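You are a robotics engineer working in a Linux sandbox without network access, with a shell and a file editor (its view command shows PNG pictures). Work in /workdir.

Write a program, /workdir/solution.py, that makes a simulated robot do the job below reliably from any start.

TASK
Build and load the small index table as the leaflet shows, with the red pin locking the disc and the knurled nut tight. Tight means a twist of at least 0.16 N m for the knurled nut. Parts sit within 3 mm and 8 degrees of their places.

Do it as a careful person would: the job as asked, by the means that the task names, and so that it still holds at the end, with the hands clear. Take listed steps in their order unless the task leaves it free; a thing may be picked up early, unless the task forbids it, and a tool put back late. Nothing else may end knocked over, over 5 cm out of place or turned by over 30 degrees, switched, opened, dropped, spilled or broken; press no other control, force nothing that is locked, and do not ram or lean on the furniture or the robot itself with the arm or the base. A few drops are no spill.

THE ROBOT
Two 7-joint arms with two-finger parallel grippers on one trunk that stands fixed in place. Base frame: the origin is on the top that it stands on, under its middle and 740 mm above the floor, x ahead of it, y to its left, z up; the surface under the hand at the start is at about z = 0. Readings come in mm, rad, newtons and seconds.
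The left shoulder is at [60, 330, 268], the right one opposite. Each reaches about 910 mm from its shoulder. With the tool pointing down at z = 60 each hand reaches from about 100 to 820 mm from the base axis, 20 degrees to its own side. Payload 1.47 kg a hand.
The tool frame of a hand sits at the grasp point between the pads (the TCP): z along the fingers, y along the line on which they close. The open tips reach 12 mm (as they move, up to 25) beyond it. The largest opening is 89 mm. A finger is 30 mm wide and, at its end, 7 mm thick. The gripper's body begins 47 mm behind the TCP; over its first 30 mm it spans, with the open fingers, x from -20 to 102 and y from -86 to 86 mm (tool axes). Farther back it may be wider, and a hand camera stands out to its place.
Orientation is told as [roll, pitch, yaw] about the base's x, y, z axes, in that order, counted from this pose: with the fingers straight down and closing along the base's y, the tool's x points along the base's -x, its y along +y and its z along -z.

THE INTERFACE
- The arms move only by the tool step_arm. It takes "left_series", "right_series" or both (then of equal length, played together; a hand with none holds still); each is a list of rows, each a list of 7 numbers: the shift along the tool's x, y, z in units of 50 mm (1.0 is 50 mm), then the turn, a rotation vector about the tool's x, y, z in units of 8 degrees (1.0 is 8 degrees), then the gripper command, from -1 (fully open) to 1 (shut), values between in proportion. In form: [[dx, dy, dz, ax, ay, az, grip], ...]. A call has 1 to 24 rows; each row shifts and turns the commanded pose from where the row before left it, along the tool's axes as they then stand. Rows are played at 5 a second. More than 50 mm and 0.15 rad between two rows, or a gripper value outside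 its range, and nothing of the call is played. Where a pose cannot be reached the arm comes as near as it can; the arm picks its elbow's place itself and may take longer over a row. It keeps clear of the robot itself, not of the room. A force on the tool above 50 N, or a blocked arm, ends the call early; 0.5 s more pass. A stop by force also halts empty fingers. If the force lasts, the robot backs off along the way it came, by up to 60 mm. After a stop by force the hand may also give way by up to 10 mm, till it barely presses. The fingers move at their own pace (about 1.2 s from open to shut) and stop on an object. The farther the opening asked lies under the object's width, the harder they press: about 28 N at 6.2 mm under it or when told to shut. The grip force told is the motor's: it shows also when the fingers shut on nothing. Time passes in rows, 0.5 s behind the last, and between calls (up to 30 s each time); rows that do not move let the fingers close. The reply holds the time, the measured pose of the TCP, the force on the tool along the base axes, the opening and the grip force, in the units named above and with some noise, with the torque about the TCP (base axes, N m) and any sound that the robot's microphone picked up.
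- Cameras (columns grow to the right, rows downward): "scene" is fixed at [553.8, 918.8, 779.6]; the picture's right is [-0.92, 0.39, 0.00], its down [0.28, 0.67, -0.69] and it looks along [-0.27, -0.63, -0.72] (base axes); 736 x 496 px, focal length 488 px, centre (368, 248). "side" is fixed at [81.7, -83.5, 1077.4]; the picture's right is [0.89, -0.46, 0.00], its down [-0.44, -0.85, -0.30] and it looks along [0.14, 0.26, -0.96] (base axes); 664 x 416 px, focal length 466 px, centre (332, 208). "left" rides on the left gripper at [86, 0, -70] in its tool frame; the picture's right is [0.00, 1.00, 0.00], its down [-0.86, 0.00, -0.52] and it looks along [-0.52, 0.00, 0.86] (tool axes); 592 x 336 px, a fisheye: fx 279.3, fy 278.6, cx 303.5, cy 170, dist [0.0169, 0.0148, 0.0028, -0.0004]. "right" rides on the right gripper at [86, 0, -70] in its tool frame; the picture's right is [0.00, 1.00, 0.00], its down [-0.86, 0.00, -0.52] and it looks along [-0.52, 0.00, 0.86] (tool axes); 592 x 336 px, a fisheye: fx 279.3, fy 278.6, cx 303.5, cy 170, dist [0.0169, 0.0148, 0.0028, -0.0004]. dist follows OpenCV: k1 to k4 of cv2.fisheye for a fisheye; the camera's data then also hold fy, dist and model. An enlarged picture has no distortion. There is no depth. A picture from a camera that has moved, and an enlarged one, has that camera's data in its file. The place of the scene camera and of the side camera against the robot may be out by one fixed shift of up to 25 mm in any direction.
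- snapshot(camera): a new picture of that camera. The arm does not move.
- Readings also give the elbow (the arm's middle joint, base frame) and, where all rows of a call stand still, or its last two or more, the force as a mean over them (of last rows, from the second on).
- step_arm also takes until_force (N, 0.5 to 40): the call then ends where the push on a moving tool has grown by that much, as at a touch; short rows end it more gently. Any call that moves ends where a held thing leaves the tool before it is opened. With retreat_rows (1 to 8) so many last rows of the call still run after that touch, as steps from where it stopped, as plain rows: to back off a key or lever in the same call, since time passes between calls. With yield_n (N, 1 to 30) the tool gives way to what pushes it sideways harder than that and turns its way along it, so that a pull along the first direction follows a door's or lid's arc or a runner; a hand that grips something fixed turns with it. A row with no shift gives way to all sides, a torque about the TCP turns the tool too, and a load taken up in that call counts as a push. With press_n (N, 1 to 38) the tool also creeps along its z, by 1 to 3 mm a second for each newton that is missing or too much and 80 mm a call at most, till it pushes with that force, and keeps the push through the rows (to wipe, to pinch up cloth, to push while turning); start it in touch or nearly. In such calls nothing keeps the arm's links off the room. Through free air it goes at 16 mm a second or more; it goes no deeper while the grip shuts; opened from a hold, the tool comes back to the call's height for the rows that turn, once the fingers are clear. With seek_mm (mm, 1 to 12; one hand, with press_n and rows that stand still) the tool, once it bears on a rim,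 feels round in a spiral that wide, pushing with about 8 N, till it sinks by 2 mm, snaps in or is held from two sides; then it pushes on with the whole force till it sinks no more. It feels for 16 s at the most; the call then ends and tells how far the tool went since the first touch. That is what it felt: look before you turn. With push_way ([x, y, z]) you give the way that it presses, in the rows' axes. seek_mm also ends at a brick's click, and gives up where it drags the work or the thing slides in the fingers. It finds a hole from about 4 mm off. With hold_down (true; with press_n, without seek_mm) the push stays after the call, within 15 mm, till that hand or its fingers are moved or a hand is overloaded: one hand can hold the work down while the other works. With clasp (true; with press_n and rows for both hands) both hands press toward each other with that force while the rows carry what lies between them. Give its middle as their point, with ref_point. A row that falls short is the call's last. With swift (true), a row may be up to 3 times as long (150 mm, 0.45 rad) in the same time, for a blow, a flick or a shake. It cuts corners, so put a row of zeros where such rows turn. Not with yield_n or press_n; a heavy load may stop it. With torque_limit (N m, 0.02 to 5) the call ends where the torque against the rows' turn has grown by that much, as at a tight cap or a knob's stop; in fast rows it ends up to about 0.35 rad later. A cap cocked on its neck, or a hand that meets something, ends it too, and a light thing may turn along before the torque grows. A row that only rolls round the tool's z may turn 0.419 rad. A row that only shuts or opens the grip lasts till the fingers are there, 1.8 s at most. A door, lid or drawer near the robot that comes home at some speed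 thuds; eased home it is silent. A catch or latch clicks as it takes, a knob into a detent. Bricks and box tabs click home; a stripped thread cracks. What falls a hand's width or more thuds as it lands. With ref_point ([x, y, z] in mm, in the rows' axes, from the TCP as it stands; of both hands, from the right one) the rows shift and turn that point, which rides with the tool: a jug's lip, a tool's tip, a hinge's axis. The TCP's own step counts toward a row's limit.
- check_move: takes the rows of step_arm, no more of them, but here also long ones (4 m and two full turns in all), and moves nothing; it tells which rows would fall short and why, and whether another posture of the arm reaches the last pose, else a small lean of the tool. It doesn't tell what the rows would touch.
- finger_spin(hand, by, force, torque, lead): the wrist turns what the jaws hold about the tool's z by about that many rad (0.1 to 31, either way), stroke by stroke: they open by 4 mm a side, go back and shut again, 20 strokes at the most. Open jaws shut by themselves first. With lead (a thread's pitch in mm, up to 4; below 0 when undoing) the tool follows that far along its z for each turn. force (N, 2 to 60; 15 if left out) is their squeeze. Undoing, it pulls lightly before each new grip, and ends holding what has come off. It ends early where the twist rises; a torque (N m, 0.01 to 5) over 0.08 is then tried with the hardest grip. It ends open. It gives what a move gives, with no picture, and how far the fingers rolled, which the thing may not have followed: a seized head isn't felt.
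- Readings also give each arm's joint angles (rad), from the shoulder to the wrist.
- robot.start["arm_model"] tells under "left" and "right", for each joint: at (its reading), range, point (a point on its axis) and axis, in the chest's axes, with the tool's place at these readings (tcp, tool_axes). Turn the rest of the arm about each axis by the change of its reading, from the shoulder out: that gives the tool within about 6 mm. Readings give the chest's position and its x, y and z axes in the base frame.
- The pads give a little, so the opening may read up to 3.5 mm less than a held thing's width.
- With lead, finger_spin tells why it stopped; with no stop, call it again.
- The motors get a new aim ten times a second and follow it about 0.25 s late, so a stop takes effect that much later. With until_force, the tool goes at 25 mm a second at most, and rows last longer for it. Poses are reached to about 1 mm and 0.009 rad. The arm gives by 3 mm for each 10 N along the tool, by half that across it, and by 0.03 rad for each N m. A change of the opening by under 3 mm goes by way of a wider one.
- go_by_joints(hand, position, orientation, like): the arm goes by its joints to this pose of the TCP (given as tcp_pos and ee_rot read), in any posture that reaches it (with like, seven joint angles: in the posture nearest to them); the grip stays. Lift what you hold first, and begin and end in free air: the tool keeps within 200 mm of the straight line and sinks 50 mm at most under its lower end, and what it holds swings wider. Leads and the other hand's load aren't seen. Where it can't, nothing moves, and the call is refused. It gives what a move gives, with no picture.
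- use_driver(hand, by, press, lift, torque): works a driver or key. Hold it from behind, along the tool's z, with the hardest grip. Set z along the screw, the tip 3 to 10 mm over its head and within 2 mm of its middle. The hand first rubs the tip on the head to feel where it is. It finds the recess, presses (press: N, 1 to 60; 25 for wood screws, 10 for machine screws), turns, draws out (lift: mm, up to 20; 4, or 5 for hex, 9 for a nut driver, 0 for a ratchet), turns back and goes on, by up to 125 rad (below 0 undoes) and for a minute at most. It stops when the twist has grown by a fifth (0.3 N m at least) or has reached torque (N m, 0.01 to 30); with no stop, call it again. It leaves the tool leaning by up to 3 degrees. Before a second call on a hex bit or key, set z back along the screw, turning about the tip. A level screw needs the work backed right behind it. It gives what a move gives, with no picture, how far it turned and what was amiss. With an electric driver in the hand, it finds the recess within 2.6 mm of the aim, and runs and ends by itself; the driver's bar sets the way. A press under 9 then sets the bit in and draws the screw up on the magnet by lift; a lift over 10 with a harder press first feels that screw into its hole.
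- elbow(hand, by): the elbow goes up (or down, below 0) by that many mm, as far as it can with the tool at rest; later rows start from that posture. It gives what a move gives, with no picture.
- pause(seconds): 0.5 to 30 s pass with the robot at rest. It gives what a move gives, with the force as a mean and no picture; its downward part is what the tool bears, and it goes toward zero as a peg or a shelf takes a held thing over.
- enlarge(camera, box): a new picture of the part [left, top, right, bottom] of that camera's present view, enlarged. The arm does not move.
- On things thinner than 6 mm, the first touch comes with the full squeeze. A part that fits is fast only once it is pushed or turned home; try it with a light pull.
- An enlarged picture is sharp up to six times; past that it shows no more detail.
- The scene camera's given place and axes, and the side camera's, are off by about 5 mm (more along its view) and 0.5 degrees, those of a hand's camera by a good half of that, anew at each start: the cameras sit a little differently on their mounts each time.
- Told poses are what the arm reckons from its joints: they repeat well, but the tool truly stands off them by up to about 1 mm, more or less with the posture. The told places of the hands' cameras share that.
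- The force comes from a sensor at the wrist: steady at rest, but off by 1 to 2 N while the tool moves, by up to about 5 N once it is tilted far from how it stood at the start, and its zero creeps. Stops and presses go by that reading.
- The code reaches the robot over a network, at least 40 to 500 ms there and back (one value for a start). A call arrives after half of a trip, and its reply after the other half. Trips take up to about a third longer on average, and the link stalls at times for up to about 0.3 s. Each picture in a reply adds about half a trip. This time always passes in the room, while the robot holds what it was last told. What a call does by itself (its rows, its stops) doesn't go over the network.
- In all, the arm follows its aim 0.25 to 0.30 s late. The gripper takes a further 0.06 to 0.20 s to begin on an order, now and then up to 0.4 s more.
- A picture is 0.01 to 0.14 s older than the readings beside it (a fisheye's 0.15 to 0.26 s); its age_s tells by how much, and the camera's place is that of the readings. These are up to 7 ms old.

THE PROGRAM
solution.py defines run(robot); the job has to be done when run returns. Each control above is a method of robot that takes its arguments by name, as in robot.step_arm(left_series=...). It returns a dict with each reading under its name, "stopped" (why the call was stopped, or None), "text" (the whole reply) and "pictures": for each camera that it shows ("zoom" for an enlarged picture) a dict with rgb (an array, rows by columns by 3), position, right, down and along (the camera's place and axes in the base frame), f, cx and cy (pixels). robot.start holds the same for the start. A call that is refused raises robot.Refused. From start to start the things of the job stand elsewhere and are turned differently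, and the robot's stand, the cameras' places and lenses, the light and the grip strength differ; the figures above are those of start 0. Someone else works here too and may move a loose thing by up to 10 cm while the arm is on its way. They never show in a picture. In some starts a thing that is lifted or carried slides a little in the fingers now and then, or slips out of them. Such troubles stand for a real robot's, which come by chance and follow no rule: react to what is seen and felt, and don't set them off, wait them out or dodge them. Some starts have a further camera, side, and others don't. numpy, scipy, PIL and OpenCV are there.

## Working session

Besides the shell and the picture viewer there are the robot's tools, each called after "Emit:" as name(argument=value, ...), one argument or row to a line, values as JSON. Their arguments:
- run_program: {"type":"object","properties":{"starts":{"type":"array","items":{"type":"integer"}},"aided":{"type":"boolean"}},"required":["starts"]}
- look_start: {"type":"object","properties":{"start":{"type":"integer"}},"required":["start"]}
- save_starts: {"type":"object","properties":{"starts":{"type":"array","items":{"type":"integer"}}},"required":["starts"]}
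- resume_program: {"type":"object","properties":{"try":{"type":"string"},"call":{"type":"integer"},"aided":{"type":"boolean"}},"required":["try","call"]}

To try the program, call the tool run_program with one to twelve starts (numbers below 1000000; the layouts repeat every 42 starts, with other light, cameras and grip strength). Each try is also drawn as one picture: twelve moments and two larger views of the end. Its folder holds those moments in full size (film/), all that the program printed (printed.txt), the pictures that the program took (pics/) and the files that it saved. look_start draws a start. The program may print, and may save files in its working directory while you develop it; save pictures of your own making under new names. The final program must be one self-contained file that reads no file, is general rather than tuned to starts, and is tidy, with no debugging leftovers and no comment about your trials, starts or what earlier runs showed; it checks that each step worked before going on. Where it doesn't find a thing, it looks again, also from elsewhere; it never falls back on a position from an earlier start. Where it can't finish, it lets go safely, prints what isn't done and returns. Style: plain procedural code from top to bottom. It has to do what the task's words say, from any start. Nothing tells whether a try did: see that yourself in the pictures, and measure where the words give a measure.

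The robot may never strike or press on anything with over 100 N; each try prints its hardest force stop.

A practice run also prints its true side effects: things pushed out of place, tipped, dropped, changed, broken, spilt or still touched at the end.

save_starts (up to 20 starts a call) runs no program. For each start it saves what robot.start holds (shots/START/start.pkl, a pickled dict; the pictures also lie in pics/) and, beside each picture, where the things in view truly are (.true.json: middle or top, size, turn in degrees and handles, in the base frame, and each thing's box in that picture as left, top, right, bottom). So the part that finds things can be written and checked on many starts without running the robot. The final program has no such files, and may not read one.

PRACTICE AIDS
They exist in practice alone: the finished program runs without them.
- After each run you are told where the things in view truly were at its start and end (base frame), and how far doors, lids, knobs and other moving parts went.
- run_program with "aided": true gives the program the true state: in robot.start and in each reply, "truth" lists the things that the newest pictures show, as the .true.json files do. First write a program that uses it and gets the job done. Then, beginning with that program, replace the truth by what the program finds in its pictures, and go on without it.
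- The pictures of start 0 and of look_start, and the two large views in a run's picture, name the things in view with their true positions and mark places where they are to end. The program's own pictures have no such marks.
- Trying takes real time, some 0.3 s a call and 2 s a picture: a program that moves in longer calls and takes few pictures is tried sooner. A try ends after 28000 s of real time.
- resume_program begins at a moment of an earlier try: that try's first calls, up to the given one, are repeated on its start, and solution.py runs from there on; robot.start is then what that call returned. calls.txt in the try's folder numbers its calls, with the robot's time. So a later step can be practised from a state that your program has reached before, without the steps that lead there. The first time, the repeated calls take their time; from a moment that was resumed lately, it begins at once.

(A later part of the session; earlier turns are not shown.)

Emit:
run_program(
  starts=[127,129,131,132,133,134,137,140,142,143,144,145],
)

```text
start 127: the program ran to its end; ended at 1660 s after 703 calls; force stops 0; side effects: none; picture: runs/025_start127/film.png
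truly, at the start (base frame, mm): index table base middle [219.0, 79.0, 66.0], turned -92.0 degrees; thrust bearing middle [174.0, 395.0, 7.0], turned -28.0 degrees; spindle spacer middle [66.0, 475.0, 8.0], turned 103.0 degrees; lock block middle [320.0, 582.0, 10.0], turned -141.0 degrees; lock bush middle [247.0, 613.0, 11.0], turned 129.0 degrees; index disc middle [385.0, 366.0, 11.0], turned -86.0 degrees; hub cover middle [427.0, 526.0, 5.0], turned 152.0 degrees; nest block middle [281.0, -103.0, 7.0], turned 149.0 degrees; test piece middle [355.0, 245.0, 11.0], turned 89.0 degrees; nest block middle [467.0, -101.0, 7.0], turned -169.0 degrees; test piece middle [375.0, -75.0, 11.0], turned -31.0 degrees; nest block middle [379.0, 109.0, 7.0], turned -32.0 degrees; test piece middle [394.0, -177.0, 11.0], turned 101.0 degrees; nest block middle [447.0, 33.0, 7.0], turned 88.0 degrees; test piece middle [352.0, 19.0, 11.0], turned 149.0 degrees; sensor arm middle [549.0, -124.0, 13.0], turned -42.0 degrees
truly, at the end (base frame, mm): index table base middle [219.0, 79.0, 66.0], turned -92.0 degrees; thrust bearing middle [219.0, 99.0, 22.0], turned -90.0 degrees; spindle spacer middle [219.0, 99.0, 37.0], turned 19.0 degrees; lock block middle [168.0, 52.0, 25.0], turned 88.0 degrees; lock bush middle [168.0, 52.0, 32.0], turned -171.0 degrees; index disc middle [219.0, 99.0, 56.0], turned 177.0 degrees; hub cover middle [220.0, 99.0, 72.0], turned 59.0 degrees; nest block middle [217.0, 42.0, 59.0], turned 177.0 degrees; test piece middle [276.0, 96.0, 71.0], turned 87.0 degrees; nest block middle [164.0, 101.0, 60.0], turned -93.0 degrees; test piece middle [222.0, 154.0, 71.0], turned -3.0 degrees; nest block middle [276.0, 96.0, 60.0], turned -93.0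 degrees; test piece middle [164.0, 101.0, 71.0], turned -93.0 degrees; nest block middle [222.0, 154.0, 60.0], turned 177.0 degrees; test piece middle [217.0, 42.0, 71.0], turned 177.0 degrees; sensor arm middle [217.0, 15.0, 117.0], turned -92.0 degrees
done 18 tries 26 real 2800

start 129: the program ran to its end; ended at 1245 s after 583 calls; force stops 0; side effects: none; picture: runs/025_start129/film.png
truly, at the start (base frame, mm): index table base middle [209.0, -34.0, 66.0], turned 72.0 degrees; thrust bearing middle [356.0, -55.0, 7.0], turned 169.0 degrees; spindle spacer middle [430.0, -119.0, 8.0], turned -5.0 degrees; lock block middle [396.0, 361.0, 10.0], turned -165.0 degrees; lock bush middle [347.0, 104.0, 11.0], turned -73.0 degrees; index disc middle [386.0, 226.0, 11.0], turned -92.0 degrees; hub cover middle [214.0, 393.0, 5.0], turned -20.0 degrees; nest block middle [171.0, -298.0, 7.0], turned 63.0 degrees; test piece middle [422.0, 50.0, 11.0], turned -108.0 degrees; nest block middle [538.0, -311.0, 7.0], turned -25.0 degrees; test piece middle [243.0, -243.0, 11.0], turned 0.0 degrees; nest block middle [314.0, -207.0, 7.0], turned -156.0 degrees; test piece middle [376.0, -128.0, 11.0], turned -52.0 degrees; nest block middle [314.0, -299.0, 7.0], turned -131.0 degrees; test piece middle [521.0, -418.0, 11.0], turned 152.0 degrees; sensor arm middle [396.0, -246.0, 13.0], turned -89.0 degrees
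truly, at the end (base frame, mm): index table base middle [209.0, -34.0, 66.0], turned 72.0 degrees; thrust bearing middle [204.0, -53.0, 22.0], turned -122.0 degrees; spindle spacer middle [204.0, -53.0, 37.0], turned 108.0 degrees; lock block middle [266.0, -21.0, 25.0], turned 72.0 degrees; lock bush middle [266.0, -21.0, 32.0], turned 5.0 degrees; index disc middle [203.0, -53.0, 56.0], turned 73.0 degrees; hub cover middle [203.0, -52.0, 72.0], turned -92.0 degrees; nest block middle [150.0, -36.0, 60.0], turned 73.0 degrees; test piece middle [188.0, -106.0, 71.0], turned 163.0 degrees; nest block middle [257.0, -69.0, 59.0], turned -107.0 degrees; test piece middle [150.0, -36.0, 71.0], turned 74.0 degrees; nest block middle [220.0, 1.0, 59.0], turned 163.0 degrees; test piece middle [221.0, 2.0, 71.0], turned -17.0 degrees; nest block middle [188.0, -106.0, 60.0], turned -17.0 degrees; test piece middle [257.0, -68.0, 71.0], turned 73.0 degrees; sensor arm middle [229.0, 27.0, 117.0], turned 72.0 degrees
done 18 tries 20 real 2290

start 131: the program ran to its end; ended at 1169 s after 532 calls; force stops 0; side effects: none; picture: runs/025_start131/film.png
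truly, at the start (base frame, mm): index table base middle [263.0, 457.0, 66.0], turned -95.0 degrees; thrust bearing middle [393.0, 559.0, 7.0], turned 65.0 degrees; spindle spacer middle [494.0, 870.0, 8.0], turned -36.0 degrees; lock block middle [385.0, 853.0, 10.0], turned -133.0 degrees; lock bush middle [126.0, 891.0, 11.0], turned 163.0 degrees; index disc middle [342.0, 700.0, 11.0], turned -80.0 degrees; hub cover middle [178.0, 826.0, 5.0], turned 163.0 degrees; nest block middle [84.0, 130.0, 7.0], turned 101.0 degrees; test piece middle [202.0, 106.0, 11.0], turned -32.0 degrees; nest block middle [346.0, 299.0, 7.0], turned 179.0 degrees; test piece middle [115.0, 527.0, 11.0], turned 162.0 degrees; nest block middle [194.0, 242.0, 7.0], turned 20.0 degrees; test piece middle [115.0, 205.0, 11.0], turned -44.0 degrees; nest block middle [29.0, 437.0, 7.0], turned -179.0 degrees; test piece middle [328.0, 120.0, 11.0], turned 179.0 degrees; sensor arm middle [423.0, 415.0, 13.0], turned -85.0 degrees
truly, at the end (base frame, mm): index table base middle [263.0, 457.0, 66.0], turned -95.0 degrees; thrust bearing middle [265.0, 478.0, 22.0], turned 55.0 degrees; spindle spacer middle [265.0, 477.0, 37.0], turned 49.0 degrees; lock block middle [211.0, 432.0, 25.0], turned -5.0 degrees; lock bush middle [212.0, 432.0, 32.0], turned 48.0 degrees; index disc middle [265.0, 477.0, 56.0], turned -6.0 degrees; hub cover middle [265.0, 477.0, 72.0], turned 66.0 degrees; nest block middle [210.0, 483.0, 60.0], turned 84.0 degrees; test piece middle [210.0, 483.0, 71.0], turned 85.0 degrees; nest block middle [260.0, 421.0, 59.0], turned -6.0 degrees; test piece middle [260.0, 421.0, 71.0], turned 174.0 degrees; nest block middle [322.0, 471.0, 60.0], turned 84.0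 degrees; test piece middle [322.0, 468.0, 74.0], turned 84.0 degrees; nest block middle [271.0, 533.0, 60.0], turned 175.0 degrees; test piece middle [272.0, 533.0, 71.0], turned 175.0 degrees; sensor arm middle [257.0, 393.0, 117.0], turned -95.0 degrees
done 18 tries 19 real 2234

start 132: the program ran to its end; ended at 1501 s after 654 calls; force stops 0; side effects: none; picture: runs/025_start132/film.png
truly, at the start (base frame, mm): index table base middle [305.0, 105.0, 66.0], turned -90.0 degrees; thrust bearing middle [186.0, 310.0, 7.0], turned -13.0 degrees; spindle spacer middle [421.0, 106.0, 8.0], turned -69.0 degrees; lock block middle [471.0, 197.0, 10.0], turned 20.0 degrees; lock bush middle [304.0, 460.0, 11.0], turned -94.0 degrees; index disc middle [379.0, 334.0, 11.0], turned -83.0 degrees; hub cover middle [318.0, 548.0, 5.0], turned 7.0 degrees; nest block middle [128.0, 79.0, 7.0], turned -84.0 degrees; test piece middle [357.0, -217.0, 11.0], turned 160.0 degrees; nest block middle [359.0, -285.0, 7.0], turned 120.0 degrees; test piece middle [300.0, -221.0, 11.0], turned 35.0 degrees; nest block middle [170.0, -176.0, 7.0], turned 110.0 degrees; test piece middle [254.0, -78.0, 11.0], turned 123.0 degrees; nest block middle [136.0, 3.0, 7.0], turned -151.0 degrees; test piece middle [346.0, -55.0, 11.0], turned 19.0 degrees; sensor arm middle [640.0, -207.0, 13.0], turned -170.0 degrees
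truly, at the end (base frame, mm): index table base middle [305.0, 105.0, 66.0], turned -90.0 degrees; thrust bearing middle [305.0, 125.0, 22.0], turned -28.0 degrees; spindle spacer middle [305.0, 125.0, 37.0], turned -144.0 degrees; lock block middle [256.0, 75.0, 25.0], turned 0.0 degrees; lock bush middle [256.0, 75.0, 32.0], turned -110.0 degrees; index disc middle [305.0, 125.0, 56.0], turned 180.0 degrees; hub cover middle [305.0, 125.0, 72.0], turned -86.0 degrees; nest block middle [304.0, 68.0, 59.0], turned 179.0 degrees; test piece middle [305.0, 180.0, 71.0], turned -180.0 degrees; nest block middle [250.0, 125.0, 59.0], turned -90.0 degrees; test piece middle [249.0, 125.0, 71.0], turned 90.0 degrees; nest block middle [306.0, 180.0, 60.0], turned 0.0 degrees; test piece middle [361.0, 125.0, 71.0], turned -90.0 degrees; nest block middle [361.0, 124.0, 60.0], turned -90.0 degrees; test piece middle [304.0, 68.0, 71.0], turned -1.0 degrees; sensor arm middle [305.0, 41.0, 117.0], turned -90.0 degrees
done 18 tries 24 real 2442

start 133: the program ran to its end; ended at 1337 s after 636 calls; force stops 0; side effects: none; picture: runs/025_start133/film.png
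truly, at the start (base frame, mm): index table base middle [221.0, -19.0, 66.0], turned 127.0 degrees; thrust bearing middle [29.0, 91.0, 7.0], turned 151.0 degrees; spindle spacer middle [231.0, 384.0, 8.0], turned 8.0 degrees; lock block middle [211.0, 219.0, 10.0], turned -81.0 degrees; lock bush middle [164.0, 284.0, 11.0], turned -141.0 degrees; index disc middle [372.0, 247.0, 11.0], turned -81.0 degrees; hub cover middle [327.0, 446.0, 5.0], turned -29.0 degrees; nest block middle [264.0, -204.0, 7.0], turned 85.0 degrees; test piece middle [159.0, -226.0, 11.0], turned 146.0 degrees; nest block middle [440.0, -13.0, 7.0], turned 171.0 degrees; test piece middle [502.0, -300.0, 11.0], turned 138.0 degrees; nest block middle [224.0, -313.0, 7.0], turned -44.0 degrees; test piece middle [498.0, -119.0, 11.0], turned 110.0 degrees; nest block middle [304.0, -294.0, 7.0], turned -31.0 degrees; test piece middle [384.0, -234.0, 11.0], turned 98.0 degrees; sensor arm middle [431.0, -152.0, 13.0], turned 107.0 degrees
truly, at the end (base frame, mm): index table base middle [221.0, -19.0, 66.0], turned 127.0 degrees; thrust bearing middle [233.0, -36.0, 22.0], turned 9.0 degrees; spindle spacer middle [233.0, -35.0, 37.0], turned -79.0 degrees; lock block middle [244.0, 34.0, 25.0], turned 37.0 degrees; lock bush middle [244.0, 34.0, 32.0], turned -120.0 degrees; index disc middle [233.0, -35.0, 56.0], turned 35.0 degrees; hub cover middle [233.0, -35.0, 72.0], turned 96.0 degrees; nest block middle [201.0, 11.0, 59.0], turned -145.0 degrees; test piece middle [201.0, 11.0, 71.0], turned 35.0 degrees; nest block middle [265.0, -82.0, 60.0], turned 35.0 degrees; test piece middle [279.0, -4.0, 71.0], turned 126.0 degrees; nest block middle [188.0, -67.0, 60.0], turned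 -55.0 degrees; test piece middle [265.0, -82.0, 71.0], turned -145.0 degrees; nest block middle [279.0, -4.0, 59.0], turned -56.0 degrees; test piece middle [188.0, -67.0, 71.0], turned 125.0 degrees; sensor arm middle [183.0, 32.0, 117.0], turned 127.0 degrees
done 18 tries 22 real 2487

start 134: the program ran to its end; ended at 1295 s after 638 calls; force stops 0; side effects: none; picture: runs/025_start134/film.png
truly, at the start (base frame, mm): index table base middle [305.0, 8.0, 66.0], turned -95.0 degrees; thrust bearing middle [479.0, 386.0, 7.0], turned 99.0 degrees; spindle spacer middle [428.0, 70.0, 8.0], turned 21.0 degrees; lock block middle [220.0, 244.0, 10.0], turned -115.0 degrees; lock bush middle [154.0, 181.0, 11.0], turned -114.0 degrees; index disc middle [404.0, 245.0, 11.0], turned -83.0 degrees; hub cover middle [587.0, 403.0, 5.0], turned 50.0 degrees; nest block middle [356.0, -153.0, 7.0], turned 74.0 degrees; test piece middle [255.0, 180.0, 11.0], turned -41.0 degrees; nest block middle [341.0, -329.0, 7.0], turned -45.0 degrees; test piece middle [459.0, -116.0, 11.0], turned -42.0 degrees; nest block middle [96.0, -67.0, 7.0], turned -91.0 degrees; test piece middle [253.0, -216.0, 11.0], turned -49.0 degrees; nest block middle [544.0, -389.0, 7.0], turned -157.0 degrees; test piece middle [356.0, -258.0, 11.0], turned -33.0 degrees; sensor arm middle [161.0, -301.0, 13.0], turned -60.0 degrees
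truly, at the end (base frame, mm): index table base middle [305.0, 8.0, 66.0], turned -95.0 degrees; thrust bearing middle [307.0, 28.0, 22.0], turned 34.0 degrees; spindle spacer middle [307.0, 28.0, 37.0], turned -58.0 degrees; lock block middle [253.0, -17.0, 25.0], turned 85.0 degrees; lock bush middle [253.0, -17.0, 32.0], turned 122.0 degrees; index disc middle [307.0, 29.0, 56.0], turned -95.0 degrees; hub cover middle [307.0, 28.0, 72.0], turned -154.0 degrees; nest block middle [302.0, -27.0, 60.0], turned -5.0 degrees; test piece middle [363.0, 24.0, 71.0], turned 85.0 degrees; nest block middle [313.0, 84.0, 60.0], turned -5.0 degrees; test piece middle [302.0, -27.0, 71.0], turned -6.0 degrees; nest block middle [363.0, 23.0, 60.0], turned 85.0 degrees; test piece middle [313.0, 84.0, 71.0], turned -5.0 degrees; nest block middle [252.0, 34.0, 59.0], turned -95.0 degrees; test piece middle [252.0, 35.0, 71.0], turned 85.0 degrees; sensor arm middle [300.0, -55.0, 117.0], turned -95.0 degrees
done 18 tries 21 real 2244

start 137: the program ran to its end; ended at 1457 s after 692 calls; force stops 0; side effects: none; picture: runs/025_start137/film.png
truly, at the start (base frame, mm): index table base middle [305.0, -95.0, 66.0], turned -90.0 degrees; thrust bearing middle [162.0, -17.0, 7.0], turned 44.0 degrees; spindle spacer middle [442.0, -72.0, 8.0], turned 7.0 degrees; lock block middle [40.0, 212.0, 10.0], turned 83.0 degrees; lock bush middle [154.0, 134.0, 11.0], turned 83.0 degrees; index disc middle [368.0, 145.0, 11.0], turned -74.0 degrees; hub cover middle [332.0, 335.0, 5.0], turned -51.0 degrees; nest block middle [226.0, -261.0, 7.0], turned -71.0 degrees; test piece middle [478.0, -25.0, 11.0], turned 67.0 degrees; nest block middle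 [145.0, -402.0, 7.0], turned 53.0 degrees; test piece middle [522.0, -360.0, 11.0], turned 70.0 degrees; nest block middle [159.0, -259.0, 7.0], turned 81.0 degrees; test piece middle [334.0, -377.0, 11.0], turned 48.0 degrees; nest block middle [153.0, -127.0, 7.0], turned 139.0 degrees; test piece middle [389.0, -400.0, 11.0], turned 54.0 degrees; sensor arm middle [331.0, -312.0, 13.0], turned -27.0 degrees
truly, at the end (base frame, mm): index table base middle [305.0, -95.0, 66.0], turned -90.0 degrees; thrust bearing middle [304.0, -75.0, 22.0], turned -31.0 degrees; spindle spacer middle [305.0, -75.0, 37.0], turned -8.0 degrees; lock block middle [255.0, -124.0, 25.0], turned 90.0 degrees; lock bush middle [255.0, -124.0, 32.0], turned 67.0 degrees; index disc middle [305.0, -75.0, 56.0], turned -90.0 degrees; hub cover middle [305.0, -75.0, 72.0], turned 132.0 degrees; nest block middle [305.0, -130.0, 60.0], turned 180.0 degrees; test piece middle [304.0, -130.0, 71.0], turned 0.0 degrees; nest block middle [250.0, -74.0, 60.0], turned -90.0 degrees; test piece middle [250.0, -74.0, 71.0], turned -90.0 degrees; nest block middle [305.0, -19.0, 60.0], turned 179.0 degrees; test piece middle [362.0, -75.0, 71.0], turned 89.0 degrees; nest block middle [361.0, -75.0, 60.0], turned 90.0 degrees; test piece middle [306.0, -19.0, 71.0], turned 180.0 degrees; sensor arm middle [305.0, -159.0, 117.0], turned -90.0 degrees
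done 18 tries 24 real 2426

start 140: the program ran to its end; ended at 1260 s after 599 calls; force stops 0; side effects: none; picture: runs/025_start140/film.png
truly, at the start (base frame, mm): index table base middle [305.0, -95.0, 66.0], turned -90.0 degrees; thrust bearing middle [203.0, 66.0, 7.0], turned -104.0 degrees; spindle spacer middle [219.0, 285.0, 8.0], turned -121.0 degrees; lock block middle [348.0, 286.0, 10.0], turned -42.0 degrees; lock bush middle [455.0, 295.0, 11.0], turned 19.0 degrees; index disc middle [370.0, 141.0, 11.0], turned 167.0 degrees; hub cover middle [133.0, 242.0, 5.0], turned -63.0 degrees; nest block middle [364.0, -268.0, 7.0], turned 68.0 degrees; test piece middle [440.0, -286.0, 11.0], turned 124.0 degrees; nest block middle [176.0, -151.0, 7.0], turned 58.0 degrees; test piece middle [352.0, -470.0, 11.0], turned -84.0 degrees; nest block middle [159.0, -372.0, 7.0], turned 105.0 degrees; test piece middle [536.0, -263.0, 11.0], turned 111.0 degrees; nest block middle [596.0, -382.0, 7.0], turned 128.0 degrees; test piece middle [214.0, -413.0, 11.0], turned 76.0 degrees; sensor arm middle [78.0, -127.0, 13.0], turned -89.0 degrees
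truly, at the end (base frame, mm): index table base middle [305.0, -95.0, 66.0], turned -90.0 degrees; thrust bearing middle [305.0, -75.0, 22.0], turned 166.0 degrees; spindle spacer middle [306.0, -75.0, 37.0], turned -173.0 degrees; lock block middle [256.0, -125.0, 25.0], turned -90.0 degrees; lock bush middle [256.0, -125.0, 32.0], turned -146.0 degrees; index disc middle [305.0, -75.0, 56.0], turned 179.0 degrees; hub cover middle [305.0, -75.0, 72.0], turned -79.0 degrees; nest block middle [362.0, -76.0, 60.0], turned 89.0 degrees; test piece middle [305.0, -130.0, 71.0], turned 179.0 degrees; nest block middle [305.0, -131.0, 59.0], turned 179.0 degrees; test piece middle [249.0, -74.0, 71.0], turned 90.0 degrees; nest block middle [306.0, -19.0, 60.0], turned 179.0 degrees; test piece middle [362.0, -76.0, 71.0], turned -92.0 degrees; nest block middle [249.0, -74.0, 59.0], turned 89.0 degrees; test piece middle [306.0, -18.0, 71.0], turned 179.0 degrees; sensor arm middle [305.0, -159.0, 117.0], turned -90.0 degrees
done 18 tries 22 real 2349

start 142: the program ran to its end; ended at 1444 s after 668 calls; force stops 0; side effects: none; picture: runs/025_start142/film.png
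truly, at the start (base frame, mm): index table base middle [284.0, 21.0, 66.0], turned -85.0 degrees; thrust bearing middle [74.0, 136.0, 7.0], turned 39.0 degrees; spindle spacer middle [102.0, -9.0, 8.0], turned -175.0 degrees; lock block middle [221.0, 195.0, 10.0], turned 122.0 degrees; lock bush middle [359.0, 183.0, 11.0], turned -63.0 degrees; index disc middle [411.0, 445.0, 11.0], turned 89.0 degrees; hub cover middle [294.0, 307.0, 5.0], turned -166.0 degrees; nest block middle [313.0, -312.0, 7.0], turned 24.0 degrees; test piece middle [197.0, -283.0, 11.0], turned 74.0 degrees; nest block middle [106.0, -98.0, 7.0], turned 96.0 degrees; test piece middle [412.0, -139.0, 11.0], turned 130.0 degrees; nest block middle [130.0, -239.0, 7.0], turned -20.0 degrees; test piece middle [411.0, 122.0, 11.0], turned -150.0 degrees; nest block middle [163.0, -162.0, 7.0], turned 9.0 degrees; test piece middle [521.0, -255.0, 11.0], turned 22.0 degrees; sensor arm middle [452.0, -50.0, 13.0], turned -94.0 degrees
truly, at the end (base frame, mm): index table base middle [284.0, 21.0, 66.0], turned -85.0 degrees; thrust bearing middle [281.0, 41.0, 22.0], turned 49.0 degrees; spindle spacer middle [282.0, 41.0, 37.0], turned 146.0 degrees; lock block middle [237.0, -13.0, 25.0], turned 5.0 degrees; lock bush middle [237.0, -14.0, 32.0], turned -133.0 degrees; index disc middle [282.0, 41.0, 56.0], turned 5.0 degrees; hub cover middle [282.0, 41.0, 72.0], turned 155.0 degrees; nest block middle [227.0, 36.0, 60.0], turned 95.0 degrees; test piece middle [276.0, 97.0, 71.0], turned 5.0 degrees; nest block middle [338.0, 46.0, 60.0], turned -85.0 degrees; test piece middle [288.0, -15.0, 71.0], turned -175.0 degrees; nest block middle [276.0, 97.0, 60.0], turned -175.0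 degrees; test piece middle [339.0, 46.0, 71.0], turned -85.0 degrees; nest block middle [287.0, -15.0, 59.0], turned -175.0 degrees; test piece middle [227.0, 36.0, 71.0], turned -84.0 degrees; sensor arm middle [289.0, -43.0, 117.0], turned -85.0 degrees
done 18 tries 24 real 2312

start 143: the program ran to its end; ended at 1482 s after 656 calls; force stops 0; side effects: none; picture: runs/025_start143/film.png
truly, at the start (base frame, mm): index table base middle [340.0, -144.0, 66.0], turned -93.0 degrees; thrust bearing middle [461.0, -229.0, 7.0], turned 176.0 degrees; spindle spacer middle [325.0, 344.0, 8.0], turned -27.0 degrees; lock block middle [421.0, 280.0, 10.0], turned -70.0 degrees; lock bush middle [175.0, 174.0, 11.0], turned 24.0 degrees; index disc middle [332.0, 90.0, 11.0], turned -96.0 degrees; hub cover middle [207.0, 358.0, 5.0], turned -14.0 degrees; nest block middle [149.0, -280.0, 7.0], turned 5.0 degrees; test piece middle [372.0, -294.0, 11.0], turned -122.0 degrees; nest block middle [571.0, -462.0, 7.0], turned -22.0 degrees; test piece middle [314.0, -531.0, 11.0], turned 119.0 degrees; nest block middle [230.0, -330.0, 7.0], turned -82.0 degrees; test piece middle [142.0, -131.0, 11.0], turned -85.0 degrees; nest block middle [376.0, -474.0, 7.0], turned -115.0 degrees; test piece middle [483.0, -298.0, 11.0], turned -84.0 degrees; sensor arm middle [585.0, -376.0, 13.0], turned 48.0 degrees
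truly, at the end (base frame, mm): index table base middle [340.0, -144.0, 66.0], turned -93.0 degrees; thrust bearing middle [341.0, -124.0, 22.0], turned 84.0 degrees; spindle spacer middle [341.0, -124.0, 37.0], turned -120.0 degrees; lock block middle [289.0, -171.0, 25.0], turned 177.0 degrees; lock bush middle [290.0, -171.0, 32.0], turned 155.0 degrees; index disc middle [341.0, -124.0, 56.0], turned 88.0 degrees; hub cover middle [341.0, -124.0, 72.0], turned -100.0 degrees; nest block middle [397.0, -125.0, 60.0], turned -92.0 degrees; test piece middle [339.0, -179.0, 71.0], turned -3.0 degrees; nest block middle [284.0, -122.0, 59.0], turned -92.0 degrees; test piece middle [284.0, -123.0, 71.0], turned -92.0 degrees; nest block middle [339.0, -180.0, 60.0], turned -3.0 degrees; test piece middle [342.0, -67.0, 71.0], turned 178.0 degrees; nest block middle [342.0, -67.0, 60.0], turned -2.0 degrees; test piece middle [397.0, -125.0, 71.0], turned 87.0 degrees; sensor arm middle [337.0, -208.0, 117.0], turned -93.0 degrees
done 18 tries 22 real 2602

start 144: the program ran to its end; ended at 1604 s after 779 calls; force stops 0; side effects: none; picture: runs/025_start144/film.png
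truly, at the start (base frame, mm): index table base middle [280.0, 251.0, 66.0], turned 1.0 degrees; thrust bearing middle [279.0, 395.0, 7.0], turned 156.0 degrees; spindle spacer middle [30.0, 436.0, 8.0], turned -168.0 degrees; lock block middle [326.0, 700.0, 10.0], turned 49.0 degrees; lock bush middle [217.0, 457.0, 11.0], turned 15.0 degrees; index disc middle [92.0, 695.0, 11.0], turned 86.0 degrees; hub cover middle [257.0, 710.0, 5.0], turned 43.0 degrees; nest block middle [592.0, 11.0, 7.0], turned 101.0 degrees; test piece middle [96.0, -69.0, 11.0], turned 109.0 degrees; nest block middle [51.0, 112.0, 7.0], turned 0.0 degrees; test piece middle [202.0, -82.0, 11.0], turned 54.0 degrees; nest block middle [167.0, 402.0, 7.0], turned -98.0 degrees; test piece middle [222.0, 47.0, 11.0], turned 101.0 degrees; nest block middle [52.0, 201.0, 7.0], turned -120.0 degrees; test piece middle [400.0, 71.0, 11.0], turned -169.0 degrees; sensor arm middle [312.0, -90.0, 13.0], turned 179.0 degrees
truly, at the end (base frame, mm): index table base middle [280.0, 251.0, 66.0], turned 1.0 degrees; thrust bearing middle [260.0, 251.0, 22.0], turned -23.0 degrees; spindle spacer middle [260.0, 251.0, 37.0], turned -2.0 degrees; lock block middle [310.0, 202.0, 25.0], turned -89.0 degrees; lock bush middle [310.0, 202.0, 32.0], turned -70.0 degrees; index disc middle [260.0, 251.0, 56.0], turned 1.0 degrees; hub cover middle [260.0, 251.0, 72.0], turned 133.0 degrees; nest block middle [261.0, 195.0, 59.0], turned -179.0 degrees; test piece middle [260.0, 195.0, 71.0], turned 1.0 degrees; nest block middle [204.0, 251.0, 60.0], turned -89.0 degrees; test piece middle [203.0, 251.0, 71.0], turned -89.0 degrees; nest block middle [316.0, 252.0, 59.0], turned -89.0 degrees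; test piece middle [260.0, 308.0, 71.0], turned -179.0 degrees; nest block middle [259.0, 308.0, 60.0], turned -179.0 degrees; test piece middle [315.0, 252.0, 71.0], turned -89.0 degrees; sensor arm middle [344.0, 253.0, 117.0], turned 1.0 degrees
done 18 tries 30 real 2576

start 145: the program ran to its end; ended at 1081 s after 501 calls; force stops 0; side effects: none; picture: runs/025_start145/film.png
truly, at the start (base frame, mm): index table base middle [252.0, 182.0, 66.0], turned -83.0 degrees; thrust bearing middle [70.0, 90.0, 7.0], turned 171.0 degrees; spindle spacer middle [138.0, 403.0, 8.0], turned -90.0 degrees; lock block middle [25.0, 432.0, 10.0], turned -179.0 degrees; lock bush middle [405.0, 311.0, 11.0], turned 49.0 degrees; index disc middle [326.0, 434.0, 11.0], turned -178.0 degrees; hub cover middle [261.0, 682.0, 5.0], turned -7.0 degrees; nest block middle [399.0, 207.0, 7.0], turned -146.0 degrees; test piece middle [370.0, -22.0, 11.0], turned 65.0 degrees; nest block middle [165.0, -90.0, 7.0], turned -61.0 degrees; test piece middle [125.0, 36.0, 11.0], turned -146.0 degrees; nest block middle [332.0, -217.0, 7.0], turned 112.0 degrees; test piece middle [228.0, -27.0, 11.0], turned 165.0 degrees; nest block middle [300.0, -134.0, 7.0], turned 38.0 degrees; test piece middle [156.0, -151.0, 11.0], turned 142.0 degrees; sensor arm middle [304.0, -9.0, 13.0], turned 92.0 degrees
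truly, at the end (base frame, mm): index table base middle [252.0, 182.0, 66.0], turned -83.0 degrees; thrust bearing middle [249.0, 202.0, 22.0], turned -167.0 degrees; spindle spacer middle [249.0, 202.0, 37.0], turned -173.0 degrees; lock block middle [206.0, 146.0, 25.0], turned -83.0 degrees; lock bush middle [207.0, 146.0, 32.0], turned -173.0 degrees; index disc middle [249.0, 202.0, 56.0], turned 97.0 degrees; hub cover middle [249.0, 202.0, 72.0], turned -76.0 degrees; nest block middle [256.0, 147.0, 59.0], turned -173.0 degrees; test piece middle [304.0, 209.0, 71.0], turned 98.0 degrees; nest block middle [304.0, 209.0, 60.0], turned -83.0 degrees; test piece middle [256.0, 147.0, 71.0], turned -173.0 degrees; nest block middle [194.0, 195.0, 59.0], turned 97.0 degrees; test piece middle [242.0, 257.0, 71.0], turned -172.0 degrees; nest block middle [242.0, 257.0, 60.0], turned -173.0 degrees; test piece middle [194.0, 195.0, 71.0], turned 98.0 degrees; sensor arm middle [259.0, 118.0, 117.0], turned -83.0 degrees
done 18 tries 18 real 1871
```

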